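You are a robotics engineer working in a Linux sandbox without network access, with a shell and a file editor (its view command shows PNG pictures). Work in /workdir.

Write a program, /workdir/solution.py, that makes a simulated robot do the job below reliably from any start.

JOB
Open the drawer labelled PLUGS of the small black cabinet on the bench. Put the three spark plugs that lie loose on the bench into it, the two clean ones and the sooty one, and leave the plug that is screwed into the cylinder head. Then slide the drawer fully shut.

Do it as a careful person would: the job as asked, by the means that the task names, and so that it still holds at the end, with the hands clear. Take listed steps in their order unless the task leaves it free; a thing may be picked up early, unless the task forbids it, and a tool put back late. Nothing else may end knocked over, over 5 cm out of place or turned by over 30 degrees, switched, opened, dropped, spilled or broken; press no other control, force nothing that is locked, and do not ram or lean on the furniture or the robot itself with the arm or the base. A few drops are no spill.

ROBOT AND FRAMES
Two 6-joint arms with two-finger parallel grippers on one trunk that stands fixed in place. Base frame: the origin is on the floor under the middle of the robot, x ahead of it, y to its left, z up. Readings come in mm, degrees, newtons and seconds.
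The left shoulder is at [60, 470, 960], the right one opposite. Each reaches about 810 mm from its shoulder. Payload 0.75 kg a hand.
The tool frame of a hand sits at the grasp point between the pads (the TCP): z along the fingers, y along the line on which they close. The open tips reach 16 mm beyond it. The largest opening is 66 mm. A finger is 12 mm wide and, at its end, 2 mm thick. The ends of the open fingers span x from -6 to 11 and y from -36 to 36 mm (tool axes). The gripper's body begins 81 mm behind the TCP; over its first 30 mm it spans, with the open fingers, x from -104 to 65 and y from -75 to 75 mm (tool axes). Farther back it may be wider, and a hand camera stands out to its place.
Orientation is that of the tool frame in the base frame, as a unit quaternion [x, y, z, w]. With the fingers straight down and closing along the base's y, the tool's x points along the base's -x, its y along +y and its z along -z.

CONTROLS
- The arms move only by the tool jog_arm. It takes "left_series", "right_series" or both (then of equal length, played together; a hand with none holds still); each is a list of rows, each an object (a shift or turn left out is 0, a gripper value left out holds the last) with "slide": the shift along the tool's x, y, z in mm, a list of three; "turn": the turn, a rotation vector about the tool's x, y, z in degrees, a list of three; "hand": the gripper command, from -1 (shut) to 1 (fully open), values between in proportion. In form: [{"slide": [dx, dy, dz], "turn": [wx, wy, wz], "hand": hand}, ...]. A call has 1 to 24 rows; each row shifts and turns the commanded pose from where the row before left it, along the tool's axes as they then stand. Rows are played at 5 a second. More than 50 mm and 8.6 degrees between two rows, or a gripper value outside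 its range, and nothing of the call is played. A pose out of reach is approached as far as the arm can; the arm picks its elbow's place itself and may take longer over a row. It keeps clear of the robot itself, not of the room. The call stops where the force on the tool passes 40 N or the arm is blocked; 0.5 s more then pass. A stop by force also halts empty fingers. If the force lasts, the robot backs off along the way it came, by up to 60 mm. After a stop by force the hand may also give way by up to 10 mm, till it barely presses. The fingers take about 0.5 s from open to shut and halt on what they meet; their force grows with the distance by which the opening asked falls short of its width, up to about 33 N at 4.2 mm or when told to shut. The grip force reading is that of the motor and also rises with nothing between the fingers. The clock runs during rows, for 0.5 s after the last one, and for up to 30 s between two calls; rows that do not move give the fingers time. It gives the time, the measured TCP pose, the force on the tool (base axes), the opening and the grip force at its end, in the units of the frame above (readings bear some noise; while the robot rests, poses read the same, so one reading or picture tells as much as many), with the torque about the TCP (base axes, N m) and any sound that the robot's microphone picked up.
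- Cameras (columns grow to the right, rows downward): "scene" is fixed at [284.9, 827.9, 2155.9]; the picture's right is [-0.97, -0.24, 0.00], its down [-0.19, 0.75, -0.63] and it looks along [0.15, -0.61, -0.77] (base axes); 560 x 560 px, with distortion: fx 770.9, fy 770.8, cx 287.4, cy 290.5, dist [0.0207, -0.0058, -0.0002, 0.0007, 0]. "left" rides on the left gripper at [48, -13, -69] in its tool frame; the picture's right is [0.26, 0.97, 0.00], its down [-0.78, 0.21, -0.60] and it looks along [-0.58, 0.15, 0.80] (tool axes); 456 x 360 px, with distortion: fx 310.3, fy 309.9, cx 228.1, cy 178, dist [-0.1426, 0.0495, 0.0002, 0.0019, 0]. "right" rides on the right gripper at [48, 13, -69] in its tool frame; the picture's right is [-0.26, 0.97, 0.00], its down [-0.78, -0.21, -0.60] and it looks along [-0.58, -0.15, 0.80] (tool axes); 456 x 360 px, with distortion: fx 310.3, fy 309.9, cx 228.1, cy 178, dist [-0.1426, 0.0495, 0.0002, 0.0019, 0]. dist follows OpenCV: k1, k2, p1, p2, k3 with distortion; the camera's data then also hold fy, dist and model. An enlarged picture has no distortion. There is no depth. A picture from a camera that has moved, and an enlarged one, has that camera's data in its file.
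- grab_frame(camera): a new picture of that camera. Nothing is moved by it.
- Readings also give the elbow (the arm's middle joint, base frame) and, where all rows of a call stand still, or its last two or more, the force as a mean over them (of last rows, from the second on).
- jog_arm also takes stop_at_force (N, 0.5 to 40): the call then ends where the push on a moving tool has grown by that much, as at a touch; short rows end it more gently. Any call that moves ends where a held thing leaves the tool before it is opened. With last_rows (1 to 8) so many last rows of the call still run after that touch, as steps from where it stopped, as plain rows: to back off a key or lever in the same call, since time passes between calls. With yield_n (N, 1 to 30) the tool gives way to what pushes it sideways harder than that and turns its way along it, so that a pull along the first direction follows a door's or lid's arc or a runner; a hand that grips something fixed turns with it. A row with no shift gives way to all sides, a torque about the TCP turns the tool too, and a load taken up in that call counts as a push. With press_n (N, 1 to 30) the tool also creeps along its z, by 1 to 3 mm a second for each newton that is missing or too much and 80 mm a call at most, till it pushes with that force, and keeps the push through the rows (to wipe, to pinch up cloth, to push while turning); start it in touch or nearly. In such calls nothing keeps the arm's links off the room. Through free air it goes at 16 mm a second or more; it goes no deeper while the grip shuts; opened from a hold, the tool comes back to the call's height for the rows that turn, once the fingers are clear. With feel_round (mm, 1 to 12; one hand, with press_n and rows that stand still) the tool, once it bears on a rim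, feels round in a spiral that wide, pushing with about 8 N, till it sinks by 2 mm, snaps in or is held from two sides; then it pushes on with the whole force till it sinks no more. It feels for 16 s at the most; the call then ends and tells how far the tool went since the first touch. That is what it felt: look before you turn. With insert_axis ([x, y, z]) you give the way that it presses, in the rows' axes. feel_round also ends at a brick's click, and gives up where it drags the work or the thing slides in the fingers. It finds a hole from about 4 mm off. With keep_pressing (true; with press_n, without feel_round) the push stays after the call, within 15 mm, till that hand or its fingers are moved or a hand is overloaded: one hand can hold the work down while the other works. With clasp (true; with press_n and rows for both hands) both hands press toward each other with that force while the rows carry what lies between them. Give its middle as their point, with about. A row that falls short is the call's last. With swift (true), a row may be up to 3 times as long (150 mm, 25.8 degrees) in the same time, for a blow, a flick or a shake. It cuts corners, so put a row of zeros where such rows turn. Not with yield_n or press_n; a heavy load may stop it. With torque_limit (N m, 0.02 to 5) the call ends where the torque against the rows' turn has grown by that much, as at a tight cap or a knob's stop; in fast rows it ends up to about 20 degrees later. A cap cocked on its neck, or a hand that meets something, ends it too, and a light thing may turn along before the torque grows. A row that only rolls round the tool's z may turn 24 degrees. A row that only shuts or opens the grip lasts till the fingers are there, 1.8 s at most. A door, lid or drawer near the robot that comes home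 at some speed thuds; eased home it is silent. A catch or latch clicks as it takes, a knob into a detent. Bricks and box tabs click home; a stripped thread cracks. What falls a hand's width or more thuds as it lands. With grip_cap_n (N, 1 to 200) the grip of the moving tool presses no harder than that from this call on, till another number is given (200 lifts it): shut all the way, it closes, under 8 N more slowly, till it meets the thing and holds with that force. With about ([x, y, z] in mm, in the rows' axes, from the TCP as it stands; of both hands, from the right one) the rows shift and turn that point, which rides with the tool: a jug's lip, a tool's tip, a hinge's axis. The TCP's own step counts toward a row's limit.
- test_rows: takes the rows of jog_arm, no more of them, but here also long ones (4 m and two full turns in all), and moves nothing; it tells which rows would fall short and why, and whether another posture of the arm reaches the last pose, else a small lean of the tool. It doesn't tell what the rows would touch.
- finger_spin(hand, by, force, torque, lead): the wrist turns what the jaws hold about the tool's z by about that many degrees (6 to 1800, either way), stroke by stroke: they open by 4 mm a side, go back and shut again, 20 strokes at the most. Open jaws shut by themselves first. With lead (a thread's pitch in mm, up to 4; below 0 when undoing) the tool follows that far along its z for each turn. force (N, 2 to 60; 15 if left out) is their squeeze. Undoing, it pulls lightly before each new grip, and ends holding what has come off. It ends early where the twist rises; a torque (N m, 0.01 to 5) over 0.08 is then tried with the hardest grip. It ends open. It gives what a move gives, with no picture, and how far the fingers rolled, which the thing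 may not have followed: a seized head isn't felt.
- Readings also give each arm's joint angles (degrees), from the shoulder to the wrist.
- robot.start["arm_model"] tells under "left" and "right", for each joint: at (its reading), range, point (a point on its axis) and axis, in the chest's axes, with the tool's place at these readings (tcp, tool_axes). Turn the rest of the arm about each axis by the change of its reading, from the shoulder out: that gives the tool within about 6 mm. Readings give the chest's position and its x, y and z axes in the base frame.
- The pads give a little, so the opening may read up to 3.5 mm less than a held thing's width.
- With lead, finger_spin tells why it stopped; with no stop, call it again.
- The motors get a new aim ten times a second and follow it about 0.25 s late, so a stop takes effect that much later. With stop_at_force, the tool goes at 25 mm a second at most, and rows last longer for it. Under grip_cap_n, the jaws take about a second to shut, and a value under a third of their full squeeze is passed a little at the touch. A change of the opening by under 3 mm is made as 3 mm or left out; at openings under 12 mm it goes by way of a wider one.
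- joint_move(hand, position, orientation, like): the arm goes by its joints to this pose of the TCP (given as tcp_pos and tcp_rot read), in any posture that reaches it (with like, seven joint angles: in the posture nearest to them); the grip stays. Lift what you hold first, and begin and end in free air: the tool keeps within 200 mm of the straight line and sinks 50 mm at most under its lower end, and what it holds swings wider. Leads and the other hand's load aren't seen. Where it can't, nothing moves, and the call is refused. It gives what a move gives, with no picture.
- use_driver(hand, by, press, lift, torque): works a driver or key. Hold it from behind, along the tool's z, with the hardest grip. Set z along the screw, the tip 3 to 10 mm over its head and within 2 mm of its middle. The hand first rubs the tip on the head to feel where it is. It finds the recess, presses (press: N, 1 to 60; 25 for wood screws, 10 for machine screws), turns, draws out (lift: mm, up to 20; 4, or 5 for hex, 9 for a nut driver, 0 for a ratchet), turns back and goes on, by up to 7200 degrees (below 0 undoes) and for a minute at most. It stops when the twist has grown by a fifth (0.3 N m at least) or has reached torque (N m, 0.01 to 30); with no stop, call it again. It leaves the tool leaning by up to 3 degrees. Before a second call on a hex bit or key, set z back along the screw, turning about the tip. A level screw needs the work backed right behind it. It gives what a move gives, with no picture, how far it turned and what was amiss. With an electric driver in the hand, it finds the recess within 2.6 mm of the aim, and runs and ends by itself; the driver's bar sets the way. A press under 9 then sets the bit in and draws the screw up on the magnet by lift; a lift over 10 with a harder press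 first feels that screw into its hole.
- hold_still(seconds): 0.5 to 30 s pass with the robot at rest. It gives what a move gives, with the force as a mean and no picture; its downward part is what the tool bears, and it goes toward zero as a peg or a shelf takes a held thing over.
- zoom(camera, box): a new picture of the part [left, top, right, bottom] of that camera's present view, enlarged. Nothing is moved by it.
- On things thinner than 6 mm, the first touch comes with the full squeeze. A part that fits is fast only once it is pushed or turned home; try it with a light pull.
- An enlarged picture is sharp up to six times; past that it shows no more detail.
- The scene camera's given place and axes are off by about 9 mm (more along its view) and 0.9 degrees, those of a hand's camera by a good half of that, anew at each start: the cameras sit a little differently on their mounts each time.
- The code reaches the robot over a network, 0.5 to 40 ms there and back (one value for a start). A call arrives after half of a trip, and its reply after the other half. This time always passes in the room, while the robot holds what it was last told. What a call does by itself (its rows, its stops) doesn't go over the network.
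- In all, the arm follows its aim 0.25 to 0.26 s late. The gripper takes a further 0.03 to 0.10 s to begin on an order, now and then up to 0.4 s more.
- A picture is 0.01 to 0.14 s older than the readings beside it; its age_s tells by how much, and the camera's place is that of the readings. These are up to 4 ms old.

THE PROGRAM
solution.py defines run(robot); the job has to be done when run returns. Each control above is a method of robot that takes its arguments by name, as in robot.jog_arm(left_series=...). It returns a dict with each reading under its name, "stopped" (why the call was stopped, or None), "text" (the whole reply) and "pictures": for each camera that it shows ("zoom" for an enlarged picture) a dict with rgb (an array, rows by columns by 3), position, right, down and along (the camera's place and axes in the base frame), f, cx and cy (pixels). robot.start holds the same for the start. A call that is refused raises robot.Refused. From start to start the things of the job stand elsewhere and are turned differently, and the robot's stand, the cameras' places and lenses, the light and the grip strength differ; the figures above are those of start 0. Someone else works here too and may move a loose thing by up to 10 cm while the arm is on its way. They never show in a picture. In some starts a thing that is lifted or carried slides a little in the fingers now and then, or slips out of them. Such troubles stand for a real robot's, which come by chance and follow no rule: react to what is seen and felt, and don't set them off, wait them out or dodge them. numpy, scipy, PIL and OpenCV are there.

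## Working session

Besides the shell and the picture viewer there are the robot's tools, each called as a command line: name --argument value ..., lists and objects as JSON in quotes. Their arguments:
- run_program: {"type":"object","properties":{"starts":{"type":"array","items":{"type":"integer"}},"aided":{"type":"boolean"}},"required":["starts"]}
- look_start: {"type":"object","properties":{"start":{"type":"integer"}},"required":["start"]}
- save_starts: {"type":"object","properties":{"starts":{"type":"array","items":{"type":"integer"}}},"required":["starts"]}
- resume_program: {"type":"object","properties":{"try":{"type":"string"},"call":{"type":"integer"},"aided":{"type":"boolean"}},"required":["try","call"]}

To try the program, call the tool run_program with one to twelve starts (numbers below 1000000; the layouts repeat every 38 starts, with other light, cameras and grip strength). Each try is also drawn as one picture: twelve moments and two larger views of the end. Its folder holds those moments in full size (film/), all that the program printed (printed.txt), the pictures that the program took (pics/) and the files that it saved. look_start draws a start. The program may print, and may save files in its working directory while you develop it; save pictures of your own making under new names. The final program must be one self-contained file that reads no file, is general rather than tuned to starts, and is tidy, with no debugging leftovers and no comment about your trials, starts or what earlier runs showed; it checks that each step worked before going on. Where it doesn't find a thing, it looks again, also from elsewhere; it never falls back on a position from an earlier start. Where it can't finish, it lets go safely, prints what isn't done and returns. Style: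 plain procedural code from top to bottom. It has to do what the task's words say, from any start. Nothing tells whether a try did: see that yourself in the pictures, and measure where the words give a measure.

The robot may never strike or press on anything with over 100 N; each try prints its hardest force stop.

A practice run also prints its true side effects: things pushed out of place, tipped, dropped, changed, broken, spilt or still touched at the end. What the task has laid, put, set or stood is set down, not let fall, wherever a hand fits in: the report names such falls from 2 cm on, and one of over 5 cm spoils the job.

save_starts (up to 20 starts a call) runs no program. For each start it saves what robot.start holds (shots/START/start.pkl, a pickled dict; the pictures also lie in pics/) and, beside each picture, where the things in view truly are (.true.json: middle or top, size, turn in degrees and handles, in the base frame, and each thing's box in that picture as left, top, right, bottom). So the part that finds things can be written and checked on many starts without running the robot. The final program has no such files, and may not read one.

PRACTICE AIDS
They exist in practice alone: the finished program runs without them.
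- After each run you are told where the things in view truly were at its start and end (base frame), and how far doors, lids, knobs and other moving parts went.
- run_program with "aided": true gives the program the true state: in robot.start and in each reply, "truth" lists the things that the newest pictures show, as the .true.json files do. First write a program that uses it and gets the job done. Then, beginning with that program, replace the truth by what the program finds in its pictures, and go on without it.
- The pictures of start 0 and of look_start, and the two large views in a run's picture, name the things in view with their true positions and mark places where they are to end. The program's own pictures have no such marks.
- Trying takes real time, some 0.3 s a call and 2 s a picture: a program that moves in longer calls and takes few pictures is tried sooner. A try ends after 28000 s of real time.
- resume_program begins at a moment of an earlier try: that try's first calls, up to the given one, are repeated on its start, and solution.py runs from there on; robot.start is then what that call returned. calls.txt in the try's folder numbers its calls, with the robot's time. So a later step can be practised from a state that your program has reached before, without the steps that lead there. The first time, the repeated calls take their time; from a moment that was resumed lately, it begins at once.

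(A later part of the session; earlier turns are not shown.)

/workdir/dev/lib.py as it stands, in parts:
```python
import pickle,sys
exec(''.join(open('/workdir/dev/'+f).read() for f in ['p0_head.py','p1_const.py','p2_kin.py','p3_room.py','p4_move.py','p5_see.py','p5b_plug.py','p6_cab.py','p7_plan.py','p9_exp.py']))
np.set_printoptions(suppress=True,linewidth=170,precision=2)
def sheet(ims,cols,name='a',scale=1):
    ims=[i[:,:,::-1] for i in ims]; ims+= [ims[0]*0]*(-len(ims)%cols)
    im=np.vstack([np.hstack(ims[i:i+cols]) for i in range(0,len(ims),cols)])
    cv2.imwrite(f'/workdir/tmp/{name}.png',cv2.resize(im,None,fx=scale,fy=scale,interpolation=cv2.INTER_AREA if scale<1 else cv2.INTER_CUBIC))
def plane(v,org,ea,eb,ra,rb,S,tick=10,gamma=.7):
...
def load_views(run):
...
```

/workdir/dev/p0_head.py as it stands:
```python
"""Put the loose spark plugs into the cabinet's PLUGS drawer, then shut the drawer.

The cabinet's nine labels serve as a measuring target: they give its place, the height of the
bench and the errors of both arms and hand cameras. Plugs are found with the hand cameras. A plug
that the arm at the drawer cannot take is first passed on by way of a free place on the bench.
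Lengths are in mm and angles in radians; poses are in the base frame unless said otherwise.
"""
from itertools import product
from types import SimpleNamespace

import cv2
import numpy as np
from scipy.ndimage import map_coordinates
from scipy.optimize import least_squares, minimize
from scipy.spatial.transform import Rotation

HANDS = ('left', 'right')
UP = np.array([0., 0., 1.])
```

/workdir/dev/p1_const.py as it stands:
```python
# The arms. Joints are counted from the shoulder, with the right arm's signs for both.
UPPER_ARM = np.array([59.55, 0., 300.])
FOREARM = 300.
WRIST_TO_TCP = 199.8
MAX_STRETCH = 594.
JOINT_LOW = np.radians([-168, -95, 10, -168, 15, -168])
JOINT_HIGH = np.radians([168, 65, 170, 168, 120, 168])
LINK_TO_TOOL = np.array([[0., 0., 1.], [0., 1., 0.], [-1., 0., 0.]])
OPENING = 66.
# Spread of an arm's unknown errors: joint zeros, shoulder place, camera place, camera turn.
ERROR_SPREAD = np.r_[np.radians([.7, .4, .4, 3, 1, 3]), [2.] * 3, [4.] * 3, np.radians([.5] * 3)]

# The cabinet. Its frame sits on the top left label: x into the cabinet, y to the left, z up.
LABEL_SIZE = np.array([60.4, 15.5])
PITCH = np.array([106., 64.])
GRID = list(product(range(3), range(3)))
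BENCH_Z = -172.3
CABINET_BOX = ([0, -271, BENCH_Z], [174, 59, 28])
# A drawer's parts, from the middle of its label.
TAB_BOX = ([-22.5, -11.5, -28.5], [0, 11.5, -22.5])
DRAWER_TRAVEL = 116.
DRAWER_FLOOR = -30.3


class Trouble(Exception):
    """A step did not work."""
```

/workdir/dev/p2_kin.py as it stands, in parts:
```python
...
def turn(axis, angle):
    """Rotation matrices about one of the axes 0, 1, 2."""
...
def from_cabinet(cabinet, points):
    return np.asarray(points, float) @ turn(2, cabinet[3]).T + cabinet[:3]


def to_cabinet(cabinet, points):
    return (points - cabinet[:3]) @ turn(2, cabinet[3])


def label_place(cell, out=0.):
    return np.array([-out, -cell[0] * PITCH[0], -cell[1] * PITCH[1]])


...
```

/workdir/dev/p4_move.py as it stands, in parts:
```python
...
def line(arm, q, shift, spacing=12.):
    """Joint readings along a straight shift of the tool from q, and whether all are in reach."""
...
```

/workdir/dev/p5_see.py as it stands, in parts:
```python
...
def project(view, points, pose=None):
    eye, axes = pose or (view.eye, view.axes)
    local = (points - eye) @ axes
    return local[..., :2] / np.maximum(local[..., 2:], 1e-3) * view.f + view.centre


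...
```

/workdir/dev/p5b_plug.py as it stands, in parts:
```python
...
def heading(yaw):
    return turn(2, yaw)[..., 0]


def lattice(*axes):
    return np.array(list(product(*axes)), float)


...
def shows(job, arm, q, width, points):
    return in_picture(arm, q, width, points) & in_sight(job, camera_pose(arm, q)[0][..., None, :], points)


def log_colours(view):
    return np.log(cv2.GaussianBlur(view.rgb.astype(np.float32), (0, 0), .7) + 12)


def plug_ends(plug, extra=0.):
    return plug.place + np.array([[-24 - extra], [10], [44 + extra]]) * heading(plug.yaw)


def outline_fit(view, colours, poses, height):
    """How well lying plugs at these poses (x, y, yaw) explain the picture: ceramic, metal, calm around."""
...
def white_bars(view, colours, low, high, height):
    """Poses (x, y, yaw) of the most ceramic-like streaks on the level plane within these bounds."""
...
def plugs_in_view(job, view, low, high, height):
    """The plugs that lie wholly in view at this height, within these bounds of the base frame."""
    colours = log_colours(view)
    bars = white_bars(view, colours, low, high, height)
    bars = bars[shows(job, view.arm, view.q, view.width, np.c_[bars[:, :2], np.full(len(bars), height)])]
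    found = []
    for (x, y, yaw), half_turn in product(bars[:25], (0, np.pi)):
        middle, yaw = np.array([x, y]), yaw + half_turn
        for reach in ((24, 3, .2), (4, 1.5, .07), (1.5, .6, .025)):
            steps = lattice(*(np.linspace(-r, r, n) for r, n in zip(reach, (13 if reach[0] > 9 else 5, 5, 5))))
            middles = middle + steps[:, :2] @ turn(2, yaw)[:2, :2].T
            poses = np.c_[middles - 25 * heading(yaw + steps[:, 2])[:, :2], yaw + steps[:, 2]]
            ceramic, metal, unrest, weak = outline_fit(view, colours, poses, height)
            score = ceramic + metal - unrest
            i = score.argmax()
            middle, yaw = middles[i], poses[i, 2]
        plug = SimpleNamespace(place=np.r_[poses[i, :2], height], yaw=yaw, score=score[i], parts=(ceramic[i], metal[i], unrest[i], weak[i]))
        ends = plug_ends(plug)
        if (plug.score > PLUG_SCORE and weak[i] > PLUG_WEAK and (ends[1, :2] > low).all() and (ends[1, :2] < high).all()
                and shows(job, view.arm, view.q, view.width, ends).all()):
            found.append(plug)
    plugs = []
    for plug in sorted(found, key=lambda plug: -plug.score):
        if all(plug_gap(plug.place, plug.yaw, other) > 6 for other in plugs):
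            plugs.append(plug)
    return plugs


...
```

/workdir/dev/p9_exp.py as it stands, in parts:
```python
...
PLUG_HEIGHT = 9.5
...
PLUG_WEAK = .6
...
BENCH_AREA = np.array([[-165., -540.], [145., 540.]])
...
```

run_program --starts '[4,3]' --aided true

```text
start 4: the program ran to its end; ended at 360 s after 179 calls; force stops 0; side effects: none; picture: runs/017_start4/film.png
truly, at the start (base frame, mm): plugs drawer middle [695.0, -84.0, 1073.0], slid to 0.0 (shut 0.0, open 121.0); spark plug middle [550.0, -328.0, 930.0], turned 118.0 degrees; sooty spark plug middle [639.0, 278.0, 930.0], turned 177.0 degrees; spark plug middle [527.0, 169.0, 930.0], turned -176.0 degrees; nuts drawer middle [695.0, -296.0, 1073.0], slid to 0.0 (shut 0.0, open 121.0)
truly, at the end (base frame, mm): plugs drawer middle [697.0, -82.0, 1073.0], slid to 0.8 (shut 0.0, open 121.0); spark plug middle [550.0, -328.0, 930.0], turned 118.0 degrees; sooty spark plug middle [639.0, 278.0, 930.0], turned 177.0 degrees; spark plug middle [527.0, 169.0, 930.0], turned -176.0 degrees; springs drawer middle [698.0, -82.0, 1009.0], slid to 0.0 (shut 0.0, open 121.0); fuses drawer middle [696.0, -188.0, 1073.0], slid to 0.0 (shut 0.0, open 121.0); clips drawer middle [696.0, -188.0, 1009.0], slid to 0.0 (shut 0.0, open 121.0); jets drawer middle [698.0, -82.0, 945.0], slid to 0.0 (shut 0.0, open 121.0); washer middle [722.0, -178.0, 999.0], turned -88.0 degrees; black parts cabinet middle [716.0, -189.0, 1020.0], turned -91.0 degrees; floats drawer middle [696.0, -188.0, 945.0], slid to 0.0 (shut 0.0, open 121.0); nuts drawer middle [694.0, -294.0, 1073.0], slid to 0.0 (shut 0.0, open 121.0); needles drawer middle [694.0, -294.0, 1009.0], slid to 0.0 (shut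 0.0, open 121.0); gaskets drawer middle [694.0, -294.0, 945.0], slid to 0.0 (shut 0.0, open 121.0); socket middle [790.0, 75.0, 937.0], turned -87.0 degrees
truly, parts that move: plugs drawer slides from 0 (shut) to 121 (open) mm: 0 at the start, 0 to 112.8 on the way, 0.8 at the end; nuts drawer slides from 0 (shut) to 121 (open) mm: 0 at the start, 0 to 0 on the way, 0 at the end; fuses drawer slides from 0 (shut) to 121 (open) mm: 0 at the start, 0 to 0 on the way, 0 at the end; clips drawer slides from 0 (shut) to 121 (open) mm: 0 at the start, 0 to 0 on the way, 0 at the end; springs drawer slides from 0 (shut) to 121 (open) mm: 0 at the start, 0 to 0 on the way, 0 at the end; needles drawer slides from 0 (shut) to 121 (open) mm: 0 at the start, 0 to 0 on the way, 0 at the end; floats drawer slides from 0 (shut) to 121 (open) mm: 0 at the start, 0 to 0 on the way, 0 at the end; jets drawer slides from 0 (shut) to 121 (open) mm: 0 at the start, 0 to 0 on the way, 0 at the end
[ 631.98  -84.76 1090.61   -0.  ] ([715.0, -190.0, 1020.0], -90.0, 0, 0.0)
W 0
  drag [-125.   11.    0.] [-116.   -1.    0.] 5.4 ([712.0, -190.0, 1020.0], -89.0, 0, 111.6)
out 113.5 [ 627.42  -85.88 1090.61    0.02] ([712.0, -190.0, 1020.0], -89.0, 0, 112.1)
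  drag [126. -13.   0.] [116.   3.  -0.] 5.4 ([715.0, -190.0, 1020.0], -90.0, 0, 1.8)
out 1.4 [ 632.27  -84.49 1090.61   -0.  ] ([715.0, -190.0, 1020.0], -90.0, 0, 1.6)
W 6
  drag [-124.   10.   -6.] [-114.   -1.   -0.] 5.4 ([713.0, -190.0, 1020.0], -90.0, 0, 112.4)
out 112.7 [ 630.93  -84.13 1090.61    0.  ] ([714.0, -189.0, 1020.0], -90.0, 0, 112.8)
  drag [128. -17.  -6.] [117.   2.  -0.] 5.4 ([716.0, -190.0, 1020.0], -91.0, 0, -0.0)
out -0.1 [ 635.21  -84.52 1090.61   -0.01] ([717.0, -190.0, 1020.0], -91.0, 0, 0.0)
W 12
  drag [-127.   15.  -12.] [-115.    0.    0.] 5.4 ([713.0, -190.0, 1020.0], -90.0, 0, 111.4)
out 112.7 [ 630.83  -84.13 1090.61    0.01] ([713.0, -189.0, 1020.0], -90.0, 0, 111.4)
  drag [120.  -7. -12.] [115.   2.  -0.] 5.4 ([716.0, -189.0, 1020.0], -91.0, 0, 1.5)
out 1.0 [ 635.34  -82.2  1090.61   -0.02] ([716.0, -189.0, 1020.0], -91.0, 0, 0.8)

start 3: the program ran to its end; ended at 341 s after 173 calls; force stops 0; side effects: none; picture: runs/017_start3/film.png
truly, at the start (base frame, mm): plugs drawer middle [645.0, -34.0, 1073.0], slid to 0.0 (shut 0.0, open 121.0); spark plug middle [508.0, -288.0, 930.0], turned -96.0 degrees; sooty spark plug middle [490.0, 78.0, 930.0], turned -48.0 degrees; spark plug middle [509.0, 163.0, 930.0], turned -172.0 degrees; nuts drawer middle [645.0, -246.0, 1073.0], slid to 0.0 (shut 0.0, open 121.0); needles drawer middle [645.0, -245.0, 1009.0], slid to 0.0 (shut 0.0, open 121.0); additive bottle cap middle [740.0, -480.0, 1129.0], turned -90.0 degrees
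truly, at the end (base frame, mm): plugs drawer middle [645.0, -33.0, 1073.0], slid to -0.0 (shut 0.0, open 121.0); spark plug middle [508.0, -288.0, 930.0], turned -96.0 degrees; sooty spark plug middle [490.0, 78.0, 930.0], turned -48.0 degrees; spark plug middle [509.0, 163.0, 930.0], turned -172.0 degrees; fuses drawer middle [644.0, -139.0, 1073.0], slid to 0.0 (shut 0.0, open 121.0); nuts drawer middle [642.0, -245.0, 1073.0], slid to 0.0 (shut 0.0, open 121.0); clips drawer middle [644.0, -139.0, 1009.0], slid to 0.0 (shut 0.0, open 121.0); needles drawer middle [642.0, -245.0, 1009.0], slid to 0.0 (shut 0.0, open 121.0); springs drawer middle [645.0, -33.0, 1009.0], slid to 0.0 (shut 0.0, open 121.0); black parts cabinet middle [664.0, -140.0, 1020.0], turned -91.0 degrees; washer middle [669.0, -129.0, 999.0], turned -88.0 degrees; floats drawer middle [644.0, -139.0, 945.0], slid to 0.0 (shut 0.0, open 121.0); gaskets drawer middle [642.0, -245.0, 945.0], slid to 0.0 (shut 0.0, open 121.0); jets drawer middle [645.0, -33.0, 945.0], slid to 0.0 (shut 0.0, open 121.0)
truly, parts that move: plugs drawer slides from 0 (shut) to 121 (open) mm: 0 at the start, 0 to 112.2 on the way, -0 at the end; nuts drawer slides from 0 (shut) to 121 (open) mm: 0 at the start, 0 to 0 on the way, 0 at the end; needles drawer slides from 0 (shut) to 121 (open) mm: 0 at the start, 0 to 0 on the way, 0 at the end; fuses drawer slides from 0 (shut) to 121 (open) mm: 0 at the start, 0 to 0 on the way, 0 at the end; clips drawer slides from 0 (shut) to 121 (open) mm: 0 at the start, 0 to 0 on the way, 0 at the end; springs drawer slides from 0 (shut) to 121 (open) mm: 0 at the start, 0 to 0 on the way, 0 at the end; floats drawer slides from 0 (shut) to 121 (open) mm: 0 at the start,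 0 to 0 on the way, 0 at the end; gaskets drawer slides from 0 (shut) to 121 (open) mm: 0 at the start, 0 to 0 on the way, 0 at the end
[ 575.68  -32.67 1092.04    0.  ] ([665.0, -140.0, 1020.0], -90.0, 0, 0.0)
W 0
  drag [-126.    9.    0.] [-115.   -2.    1.] 5.5 ([662.0, -140.0, 1020.0], -90.0, 0, 110.6)
out 110.6 [ 572.46  -33.88 1092.04    0.01] ([662.0, -140.0, 1020.0], -90.0, 0, 110.8)
  drag [124. -13.   0.] [114.   2.   0.] 5.5 ([666.0, -140.0, 1020.0], -90.0, 0, 3.1)
out 2.3 [ 578.65  -32.76 1092.04   -0.  ] ([667.0, -140.0, 1020.0], -91.0, 0, 2.4)
W 6
  drag [-126.   13.   -6.] [-113.   -1.    1.] 5.5 ([663.0, -140.0, 1020.0], -90.0, 0, 111.9)
out 111.9 [ 574.56  -33.26 1092.04    0.01] ([663.0, -140.0, 1020.0], -90.0, 0, 112.2)
  drag [125. -11.  -6.] [115.   2.  -0.] 5.5 ([665.0, -140.0, 1020.0], -91.0, 0, 0.8)
out 0.2 [ 577.03  -32.5  1092.04   -0.  ] ([665.0, -140.0, 1020.0], -91.0, 0, 0.2)
W 12
  drag [-129.   14.  -12.] [-116.   -1.    0.] 5.5 ([662.0, -140.0, 1020.0], -90.0, 0, 111.3)
out 110.6 [ 572.98  -33.3  1092.04    0.  ] ([662.0, -140.0, 1020.0], -90.0, 0, 111.4)
  drag [120.  -7. -12.] [114.   1.  -0.] 5.5 ([663.0, -140.0, 1020.0], -91.0, 0, -0.0)
out 0.0 [ 576.31  -31.8  1092.04   -0.01] ([664.0, -140.0, 1020.0], -91.0, 0, -0.0)
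```

```bash
cd /workdir/dev && cat > t21.py <<'E'
from lib import *
import glob,os
ims=[];tp=[];fp=[]
runs=[os.path.basename(os.path.dirname(p)) for p in sorted(glob.glob('/workdir/runs/01[34]*/views.pkl'))]
for r in runs:
    job,vs=load_views(r)
    for i,v in enumerate(vs):
        if v.tag!='bench': continue
        job.cabinet=v.cab; job.out=v.out
        low,high=job.cabinet[:2]+BENCH_AREA
        for p in plugs_in_view(job,v,low,high,job.cabinet[2]+BENCH_Z+PLUG_HEIGHT):
            c=p.place+11*heading(p.yaw)
            d=[(np.linalg.norm(c[:2]-t['centre'][:2]),(np.degrees(p.yaw)-t['yaw']+180)%360-180) for t in v.truth]
            d=min(d) if d else (999,0)
            if d[0]<20 and abs(d[1])<20: tp.append((p.score,*p.parts))
            else:
                fp.append((p.score,*p.parts)); print(r,i,p.place.round(),round(np.degrees(p.yaw)),np.array(fp[-1]),np.round(d))
                ims.append(plane(v,p.place,heading(p.yaw),np.cross(heading(p.yaw),UP),(-50,75),(-35,35),2,tick=100))
tp=np.array(tp);print(len(tp),np.percentile(tp,[0,2,10,50,90,100],axis=0))
sheet(ims[:24],4,'a')
E
python t21.py
```

```text
013_start1 4 [ 415. -187.  931.] 85 [1.2  0.9  0.67 0.37 0.82] [ 97. -36.]
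014_start0 8 [ 410. -134.  929.] 83 [1.18 0.96 0.61 0.39 0.92] [82. 10.]
014_start0 9 [ 418. -157.  929.] 272 [1.15 0.92 0.47 0.24 0.82] [ 114. -161.]
014_start2 50 [ 418. -365.  930.] 269 [1.2  0.89 0.52 0.21 0.81] [121. -99.]
014_start3 1 [ 421. -242.  929.] 271 [1.21 0.87 0.55 0.21 0.78] [94.  7.]
014_start3 10 [ 421. -328.  929.] 269 [1.16 0.92 0.44 0.21 0.82] [304. -54.]
014_start3 11 [ 407. -281.  929.] 81 [1.29 0.98 0.66 0.35 0.96] [245. 118.]
014_start3 13 [ 407. -293.  929.] 85 [1.23 0.97 0.58 0.32 0.93] [255. 122.]
014_start3 15 [ 405. -282.  929.] 81 [1.38 0.97 0.67 0.27 0.95] [246. 118.]
014_start3 15 [ 406. -367.  929.] 279 [1.2  0.86 0.61 0.27 0.74] [345. -44.]
014_start3 17 [ 420. -460.  929.] 89 [1.29 0.86 0.72 0.29 0.77] [409. 126.]
014_start3 19 [ 417. -504.  929.] 87 [1.15 0.92 0.63 0.4  0.79] [453. 124.]
014_start3 22 [ 401. -291.  929.] 83 [1.19 0.92 0.68 0.41 0.85] [256. 120.]
014_start3 23 [ 414. -382.  929.] 84 [1.2  0.83 0.77 0.4  0.71] [335. 121.]
014_start3 24 [ 404. -270.  929.] 86 [1.39 0.94 0.72 0.26 0.84] [237. 123.]
014_start3 27 [ 406. -339.  929.] 82 [1.2  0.92 0.67 0.39 0.81] [298. 119.]
014_start3 27 [ 411. -420.  929.] 274 [1.16 0.86 0.65 0.35 0.69] [394. -49.]
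014_start3 30 [ 405. -352.  929.] 83 [1.26 0.93 0.64 0.31 0.84] [310. 120.]
014_start3 30 [ 408. -460.  929.] 276 [1.17 0.83 0.71 0.36 0.69] [433. -47.]
014_start3 33 [ 403. -412.  929.] 283 [1.23 0.89 0.68 0.34 0.68] [388. -40.]
014_start3 33 [ 406. -308.  929.] 85 [1.19 0.97 0.59 0.37 0.92] [270. 122.]
014_start3 35 [ 417. -484.  929.] 86 [1.15 0.89 0.61 0.36 0.81] [433. 123.]
014_start5 1 [ 415. -387.  931.] 84 [1.2  0.94 0.76 0.5  0.85] [119. 114.]
96 [[1.24 0.87 0.57 0.18 0.75]
 [1.25 0.91 0.59 0.21 0.8 ]
 [1.38 0.93 0.7  0.23 0.87]
 [1.47 0.98 0.85 0.33 0.95]
 [1.56 0.99 0.95 0.42 0.98]
 [1.66 1.   0.97 0.45 0.99]]
```

View /workdir/tmp/a.png

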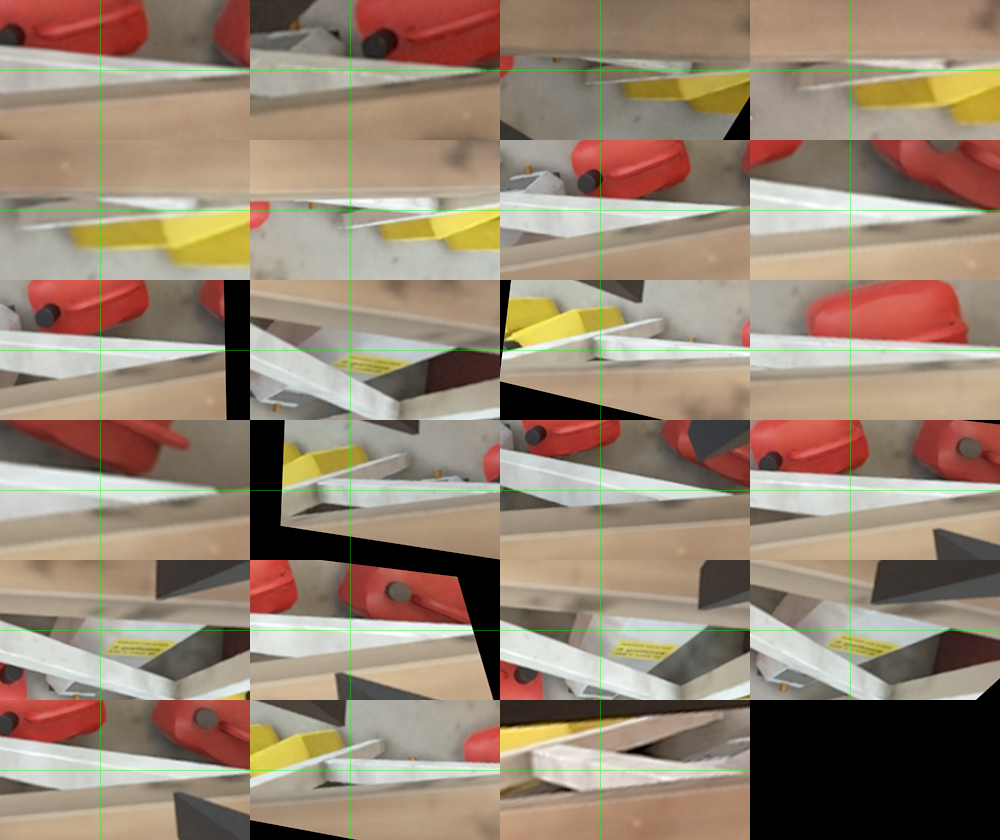

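```bash
cd /workdir/dev && cat > t22.py <<'E'
from lib import *
import glob,os,sys
ims=[]
runs=[os.path.basename(os.path.dirname(p)) for p in sorted(glob.glob('/workdir/runs/%s*/views.pkl'%sys.argv[1]))]
PLUG_SCORE=.8;PLUG_WEAK=.2
for r in runs:
    job,vs=load_views(r)
    for i,v in enumerate(vs):
        if v.tag!='drawer': continue
        job.cabinet=v.cab; job.out=v.out
        middle = from_cabinet(job.cabinet, label_place(job.cell, job.out) + [62, 0, DRAWER_FLOOR + PLUG_HEIGHT])
        P=plugs_in_view(job, v, middle[:2] - [60, 48], middle[:2] + [75, 48], middle[2])
        print(r,i,sum(t['centre'][2]>1000 for t in v.truth),[(round(float(p.score),2),round(float(p.parts[3]),2)) for p in P])
        im=v.rgb.copy()
        for p in P:
            e=project(v,plug_ends(p)).astype(int); cv2.line(im,tuple(e[0]),tuple(e[2]),(0,255,0) if p.score>1.1 and p.parts[3]>.6 else (255,0,0),1); cv2.circle(im,tuple(e[0]),3,(255,255,0),1)
        c=project(v,middle).astype(int); im=np.pad(im,((120,120),(120,120),(0,0)))[c[1]:c[1]+240,c[0]:c[0]+240]
        ims.append(im)
sheet(ims[:30],6,'a')
E
python t22.py '01[34]'
```

```text
013_start1 9 1 [(1.51, 0.9)]
013_start1 12 2 [(1.46, 0.87), (1.38, 0.94)]
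013_start1 15 3 [(1.4, 0.94), (1.38, 0.95)]
014_start0 15 1 []
014_start0 21 2 [(1.35, 0.83)]
014_start0 24 3 [(1.52, 0.8), (1.38, 0.91)]
014_start2 53 1 [(1.42, 0.93)]
014_start2 56 2 [(1.43, 0.96), (1.39, 0.83)]
014_start3 4 1 [(1.44, 0.81)]
014_start3 9 3 [(1.47, 0.89), (1.4, 0.96)]
014_start35 13 1 [(1.46, 0.91)]
014_start35 16 2 [(1.67, 0.9), (1.54, 0.93)]
014_start35 19 3 [(1.62, 0.85), (1.4, 0.67)]
014_start4 14 1 [(1.34, 0.86)]
014_start4 17 2 [(1.36, 0.89), (1.25, 0.98)]
014_start4 20 3 [(1.57, 0.87), (1.39, 0.84), (1.25, 0.95)]
014_start5 8 1 [(1.4, 0.83)]
014_start5 11 2 [(1.42, 0.87), (1.35, 0.98)]
014_start5 14 3 [(1.66, 0.85), (1.56, 0.67), (1.34, 0.97)]
```

View /workdir/tmp/a.png

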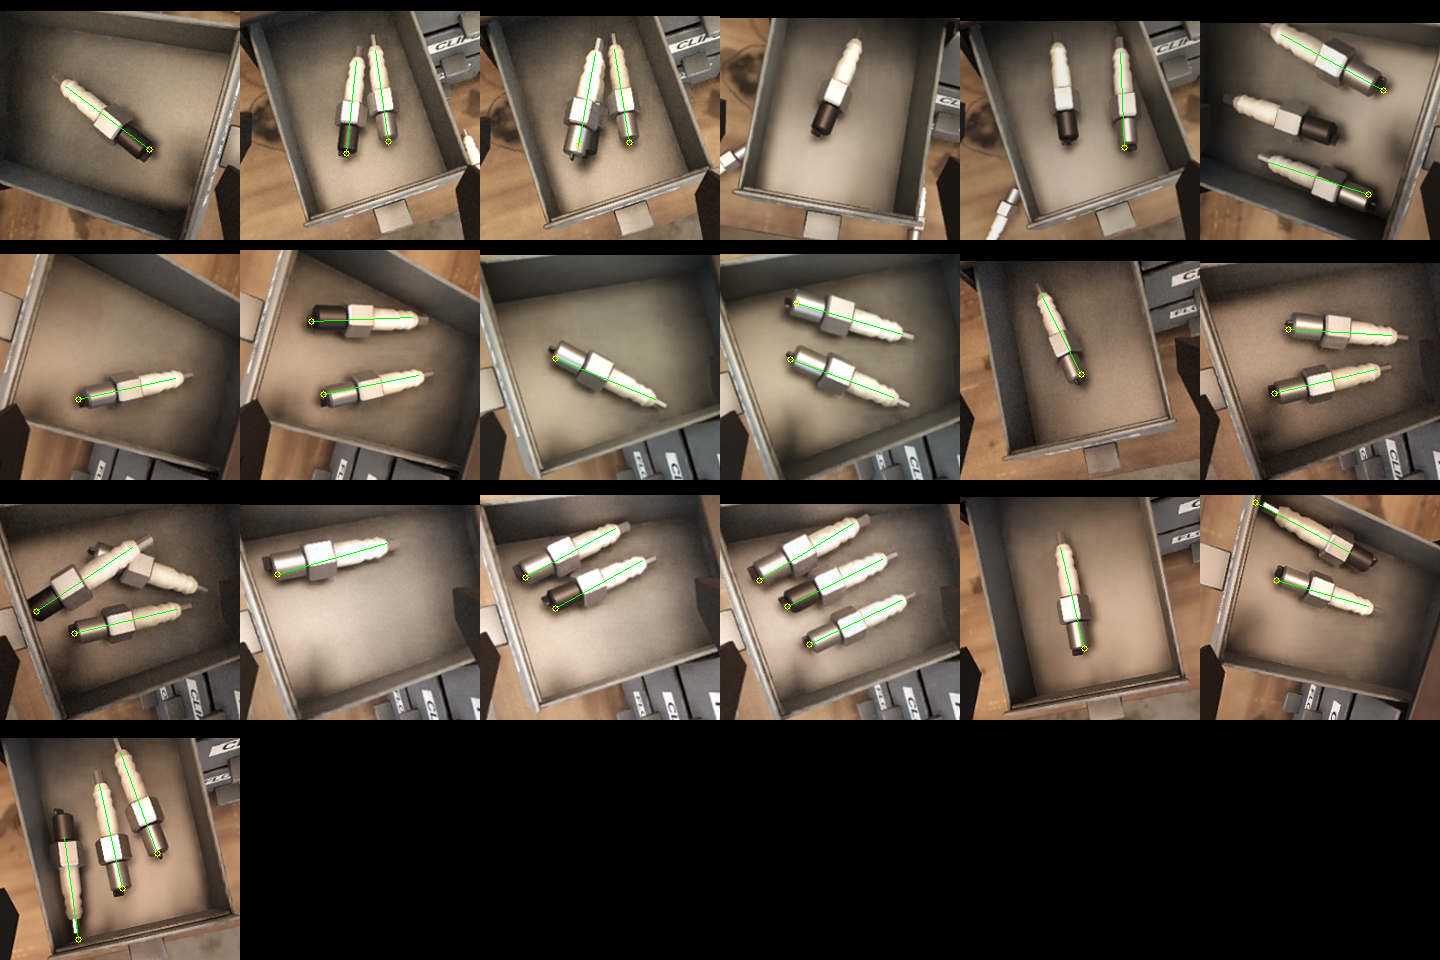

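```bash
cd /workdir/dev && cat > t23.py <<'E'
from lib import *
src=open('p5b_plug.py').read()
src=src.replace("        ends = plug_ends(plug)\n","        ends = plug_ends(plug)\n        if plug.score>.7: print('  ',to_cabinet(job.cabinet,plug.place).round(),round(np.degrees(yaw)),round(plug.score,2),np.array(plug.parts),shows(job, view.arm, view.q, view.width, ends),(ends[1, :2] > low).all() and (ends[1, :2] < high).all())\n").replace("    found = []\n","    found = []; print(len(bars), to_cabinet(job.cabinet,np.c_[bars[:,:2],bars[:,2]*0])[:6,:2].round().tolist())\n")
exec(src)
for r,i in [('014_start0',15),('014_start0',24),('014_start5',11),('014_start5',14)]:
    job,vs=load_views(r); v=vs[i]
    job.cabinet=v.cab; job.out=v.out
    middle = from_cabinet(job.cabinet, label_place(job.cell, job.out) + [62, 0, DRAWER_FLOOR + PLUG_HEIGHT])
    print(r,i,[(to_cabinet(job.cabinet,np.array(t['centre'])).round(),t['yaw']) for t in v.truth if t['centre'][2]>1000])
    P=plugs_in_view(job, v, middle[:2] - [60, 48], middle[:2] + [75, 48], middle[2])
E
python t23.py
```

```text
014_start0 15 [(array([-22.,   5., -20.]), -11.0)]
12 [[-84.0, -66.0], [-10.0, 2.0], [-93.0, 66.0], [-20.0, -78.0], [-59.0, 30.0], [-126.0, 3.0]]
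   [-104.  -72.  -21.] 10 1.12 [0.78 0.66 0.32 0.3 ] [ True  True  True] False
   [-54. -71. -21.] 175 1.08 [0.8  0.67 0.39 0.32] [ True  True  True] False
   [ -3.   1. -21.] 169 1.0 [0.96 0.3  0.26 0.89] [False  True  True] True
   [-40.   8. -21.] 349 1.51 [0.95 0.77 0.22 0.92] [ True  True False] True
   [-70.  57. -21.] 152 1.12 [0.9  0.64 0.42 0.71] [ True  True False] False
   [-108.   89.  -21.] 302 0.96 [0.71 0.59 0.34 0.22] [False False False] False
   [ -17. -112.  -21.] 95 0.9 [0.65 0.51 0.25 0.08] [ True  True  True] False
   [-19. -69. -21.] 275 0.78 [0.53 0.49 0.24 0.1 ] [ True  True  True] False
   [-69.  64. -21.] -9 0.87 [ 0.41  0.8   0.35 -0.13] [False  True  True] False
   [ 36.  56. -21.] 186 0.84 [0.61 0.55 0.31 0.24] [False False False] False
   [ -42. -122.  -21.] 92 0.81 [0.69 0.56 0.44 0.47] [ True  True  True] False
   [-43. -68. -21.] 271 0.77 [0.67 0.49 0.4  0.38] [ True  True  True] False
   [   7. -100.  -21.] 105 0.73 [ 0.5   0.55  0.32 -0.02] [False False False] False
014_start0 24 [(array([-40., -34., -20.]), -15.0), (array([-21.,   4., -20.]), -3.0), (array([-51.,  35., -20.]), -4.0)]
14 [[-69.0, 38.0], [-6.0, 4.0], [-55.0, 38.0], [-44.0, -34.0], [-68.0, -10.0], [-65.0, 16.0]]
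   [-78.  43. -21.] -13 1.21 [0.92 0.74 0.45 0.75] [False  True  True] True
   [-40.  36. -21.] 176 1.18 [0.9  0.7  0.43 0.71] [ True  True  True] True
   [-38.   4. -21.] -1 1.48 [0.96 0.78 0.26 0.89] [ True  True False] True
   [  2.  -2. -21.] 166 1.22 [0.9  0.58 0.26 0.71] [False  True  True] True
   [-43.  37. -21.] 178 1.16 [0.87 0.77 0.48 0.68] [ True  True  True] True
   [-66.  34. -21.] 360 1.38 [0.97 0.9  0.48 0.91] [ True  True  True] True
   [-60. -29. -21.] -14 1.52 [0.91 0.84 0.23 0.8 ] [ True  True  True] True
   [-20. -41. -21.] 165 1.15 [0.97 0.43 0.25 0.92] [False  True  True] True
   [-86.  13. -21.] 9 0.75 [0.74 0.46 0.44 0.37] [False  True  True] True
   [-49.  18. -21.] 187 0.85 [ 0.45  0.78  0.37 -0.04] [ True  True  True] True
014_start5 11 [(array([-49.,   5., -21.]), -2.0), (array([-69.,  37., -20.]), 173.0)]
14 [[-67.0, 40.0], [-49.0, 8.0], [-24.0, -78.0], [-45.0, -70.0], [-97.0, -60.0], [-131.0, -4.0]]
   [-57.  34. -21.] 168 1.34 [0.95 0.92 0.53 0.86] [ True  True  True] True
   [-86.  40. -21.] 354 1.35 [0.99 0.79 0.43 0.98] [ True  True  True] True
   [-26.   7. -21.] 180 1.12 [0.95 0.4  0.23 0.85] [ True  True  True] True
   [-63.   5. -21.] 362 1.42 [0.94 0.79 0.31 0.87] [ True  True  True] True
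   [ -19. -121.  -21.] 94 0.96 [0.5  0.72 0.25 0.  ] [ True  True  True] False
   [-18. -60. -21.] 265 0.86 [0.78 0.4  0.32 0.41] [ True  True  True] False
   [ -46. -106.  -21.] 86 1.02 [0.68 0.72 0.39 0.29] [ True  True  True] False
   [-52. -64. -21.] 283 0.72 [0.58 0.54 0.4  0.13] [ True  True  True] False
   [-47.  72. -21.] -9 0.83 [ 0.48  0.59  0.24 -0.04] [False  True  True] False
   [ -6.  71. -21.] 188 0.71 [ 0.42  0.53  0.24 -0.17] [ True  True  True] False
   [  8. -93. -21.] 107 0.71 [0.49 0.59 0.37 0.07] [False False False] False
   [  3. -56. -21.] 291 0.73 [ 0.46  0.54  0.27 -0.07] [ True False False] False
   [-93. -95. -21.] 86 0.71 [ 0.36  0.61  0.26 -0.05] [ True  True False] False
014_start5 14 [(array([-49.,   5., -21.]), -2.0), (array([-69.,  37., -20.]), 173.0), (array([-32., -17., -21.]), 8.0)]
18 [[-61.0, 38.0], [-95.0, -62.0], [-33.0, -18.0], [-15.0, -14.0], [-51.0, 6.0], [-31.0, 6.0]]
   [-57.  34. -21.] 168 1.24 [0.93 0.88 0.57 0.8 ] [ True  True  True] True
   [-87.  40. -21.] 354 1.34 [0.99 0.74 0.39 0.97] [ True  True  True] True
   [-105.  -67.  -21.] 11 0.92 [0.57 0.7  0.35 0.01] [ True  True  True] False
   [-68. -66. -21.] 172 0.99 [0.67 0.68 0.35 0.04] [ True  True  True] False
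   [-45. -18. -21.] 7 1.66 [0.93 0.91 0.18 0.85] [ True  True  True] True
   [ -7. -13. -21.] 188 1.06 [0.95 0.36 0.25 0.87] [False  True  True] True
   [-45. -18. -21.] 7 1.66 [0.93 0.91 0.18 0.85] [ True  True  True] True
   [ -7. -12. -21.] 189 1.06 [0.94 0.36 0.25 0.86] [False  True  True] True
   [-61.   6. -21.] -1 1.56 [0.84 0.92 0.2  0.67] [ True  True  True] True
   [-24.   1. -21.] 168 1.04 [0.78 0.62 0.36 0.41] [ True  True  True] True
   [-61.   6. -21.] -1 1.56 [0.84 0.92 0.2  0.67] [ True  True  True] True
   [-24.   1. -21.] 168 1.04 [0.78 0.62 0.36 0.41] [ True  True  True] True
   [ -20. -108.  -21.] 81 0.82 [ 0.51  0.55  0.24 -0.02] [False False False] False
   [-127.   13.  -21.] 84 0.79 [ 0.55  0.68  0.44 -0.1 ] [ True  True  True] False
   [-128.   55.  -21.] 278 0.77 [0.63 0.57 0.43 0.21] [ True  True False] False
   [-110.   20.  -21.] 2 0.71 [0.61 0.51 0.42 0.1 ] [ True  True  True] True
   [-59.  -7. -21.] 182 0.79 [0.32 0.76 0.29 0.03] [ True  True  True] True
   [ -7.  53. -21.] 173 0.87 [0.67 0.56 0.36 0.37] [False False False] False
   [-73.  71. -21.] 350 0.88 [ 0.48  0.67  0.27 -0.04] [ True  True  True] False
```

```bash
cd /workdir/dev && cat > t24.py <<'E'
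from lib import *
import glob,os,sys
def refine(view,colours,middle,yaw,height):
    for reach in ((24, 3, .2), (4, 1.5, .07), (1.5, .6, .025)):
        steps = lattice(*(np.linspace(-r, r, n) for r, n in zip(reach, (13 if reach[0] > 9 else 5, 5, 5))))
        middles = middle + steps[:, :2] @ turn(2, yaw)[:2, :2].T
        poses = np.c_[middles - 25 * heading(yaw + steps[:, 2])[:, :2], yaw + steps[:, 2]]
        c,m,u,w = outline_fit(view, colours, poses, height)[:4]
        score = c+m-u
        i = score.argmax(); middle, yaw = middles[i], poses[i, 2]
    return score[i],poses[i]
runs=[os.path.basename(os.path.dirname(p)) for p in sorted(glob.glob('/workdir/runs/%s*/views.pkl'%sys.argv[1]))]
M=[];data=[]
for r in runs:
    job,vs=load_views(r)
    for i,v in enumerate(vs):
        if v.tag=='standoff': continue
        job.cabinet=v.cab; job.out=v.out
        col=log_colours(v)
        for t in v.truth:
            if t['tilt']>12 and t['tilt']<78: continue
            h=job.cabinet[2]+(BENCH_Z if t['centre'][2]<1000 else DRAWER_FLOOR)+PLUG_HEIGHT
            if (h>1000)!=(v.tag=='drawer') or t['centre'][2]<900: continue
            yaw=np.radians(t['yaw']); c=np.r_[t['centre'][:2],h]
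            p=SimpleNamespace(place=c-11*heading(yaw),yaw=yaw)
            if not shows(job,v.arm,v.q,v.width,plug_ends(p,0)).all(): continue
            bars=white_bars(v,col,c[:2]-10,c[:2]+10,h)
            bars=bars[np.linalg.norm(bars[:,:2]-c[:2],axis=1)<30]
            if not len(bars): print('nobar',r,i); continue
            res=[[],[]]
            for x,y,b in bars[:3]:
                for ht in (0,np.pi):
                    s,pose=refine(v,col,np.array([x,y]),b+ht,h)
                    res[int(np.cos(pose[2]-yaw)<0)].append((s,tuple(pose)))
            a,b=max(res[0]),max(res[1])
            M.append(a[0]-b[0])
            if M[-1]<.17: print(r,i,v.tag,to_cabinet(job.cabinet,c).round(),t['yaw'],round(a[0],2),round(b[0],2),round(np.linalg.norm(v.eye-c)))
print(len(M),np.percentile(M,[0,2,10,50]))
E
python t24.py '01[34]'
```

```text
013_start1 15 drawer [-46.   7. -21.] -31.0 1.41 1.25 224
013_start1 15 drawer [-39. -20. -21.] -10.0 1.41 1.25 229
014_start2 2 bench [  15.  116. -163.] -36.0 1.38 1.25 202
014_start2 12 bench [ -90.  149. -163.] -156.0 1.41 1.45 393
014_start2 12 bench [ -96.  121. -163.] -1.0 1.45 1.4 383
014_start2 13 bench [ -90.  149. -163.] -156.0 1.34 1.28 196
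014_start2 19 bench [ -91.  245. -163.] -138.0 1.24 1.09 450
014_start2 31 bench [-110. -166. -163.] -3.0 1.32 1.22 333
014_start35 0 bench [  34.  252. -163.] -30.0 1.41 1.25 501
014_start4 0 bench [   7.  363. -163.] 177.0 1.29 1.13 562
014_start4 17 drawer [-47.  14. -21.] 13.0 1.37 1.21 204
104 [-0.04  0.07  0.17  0.34]
```

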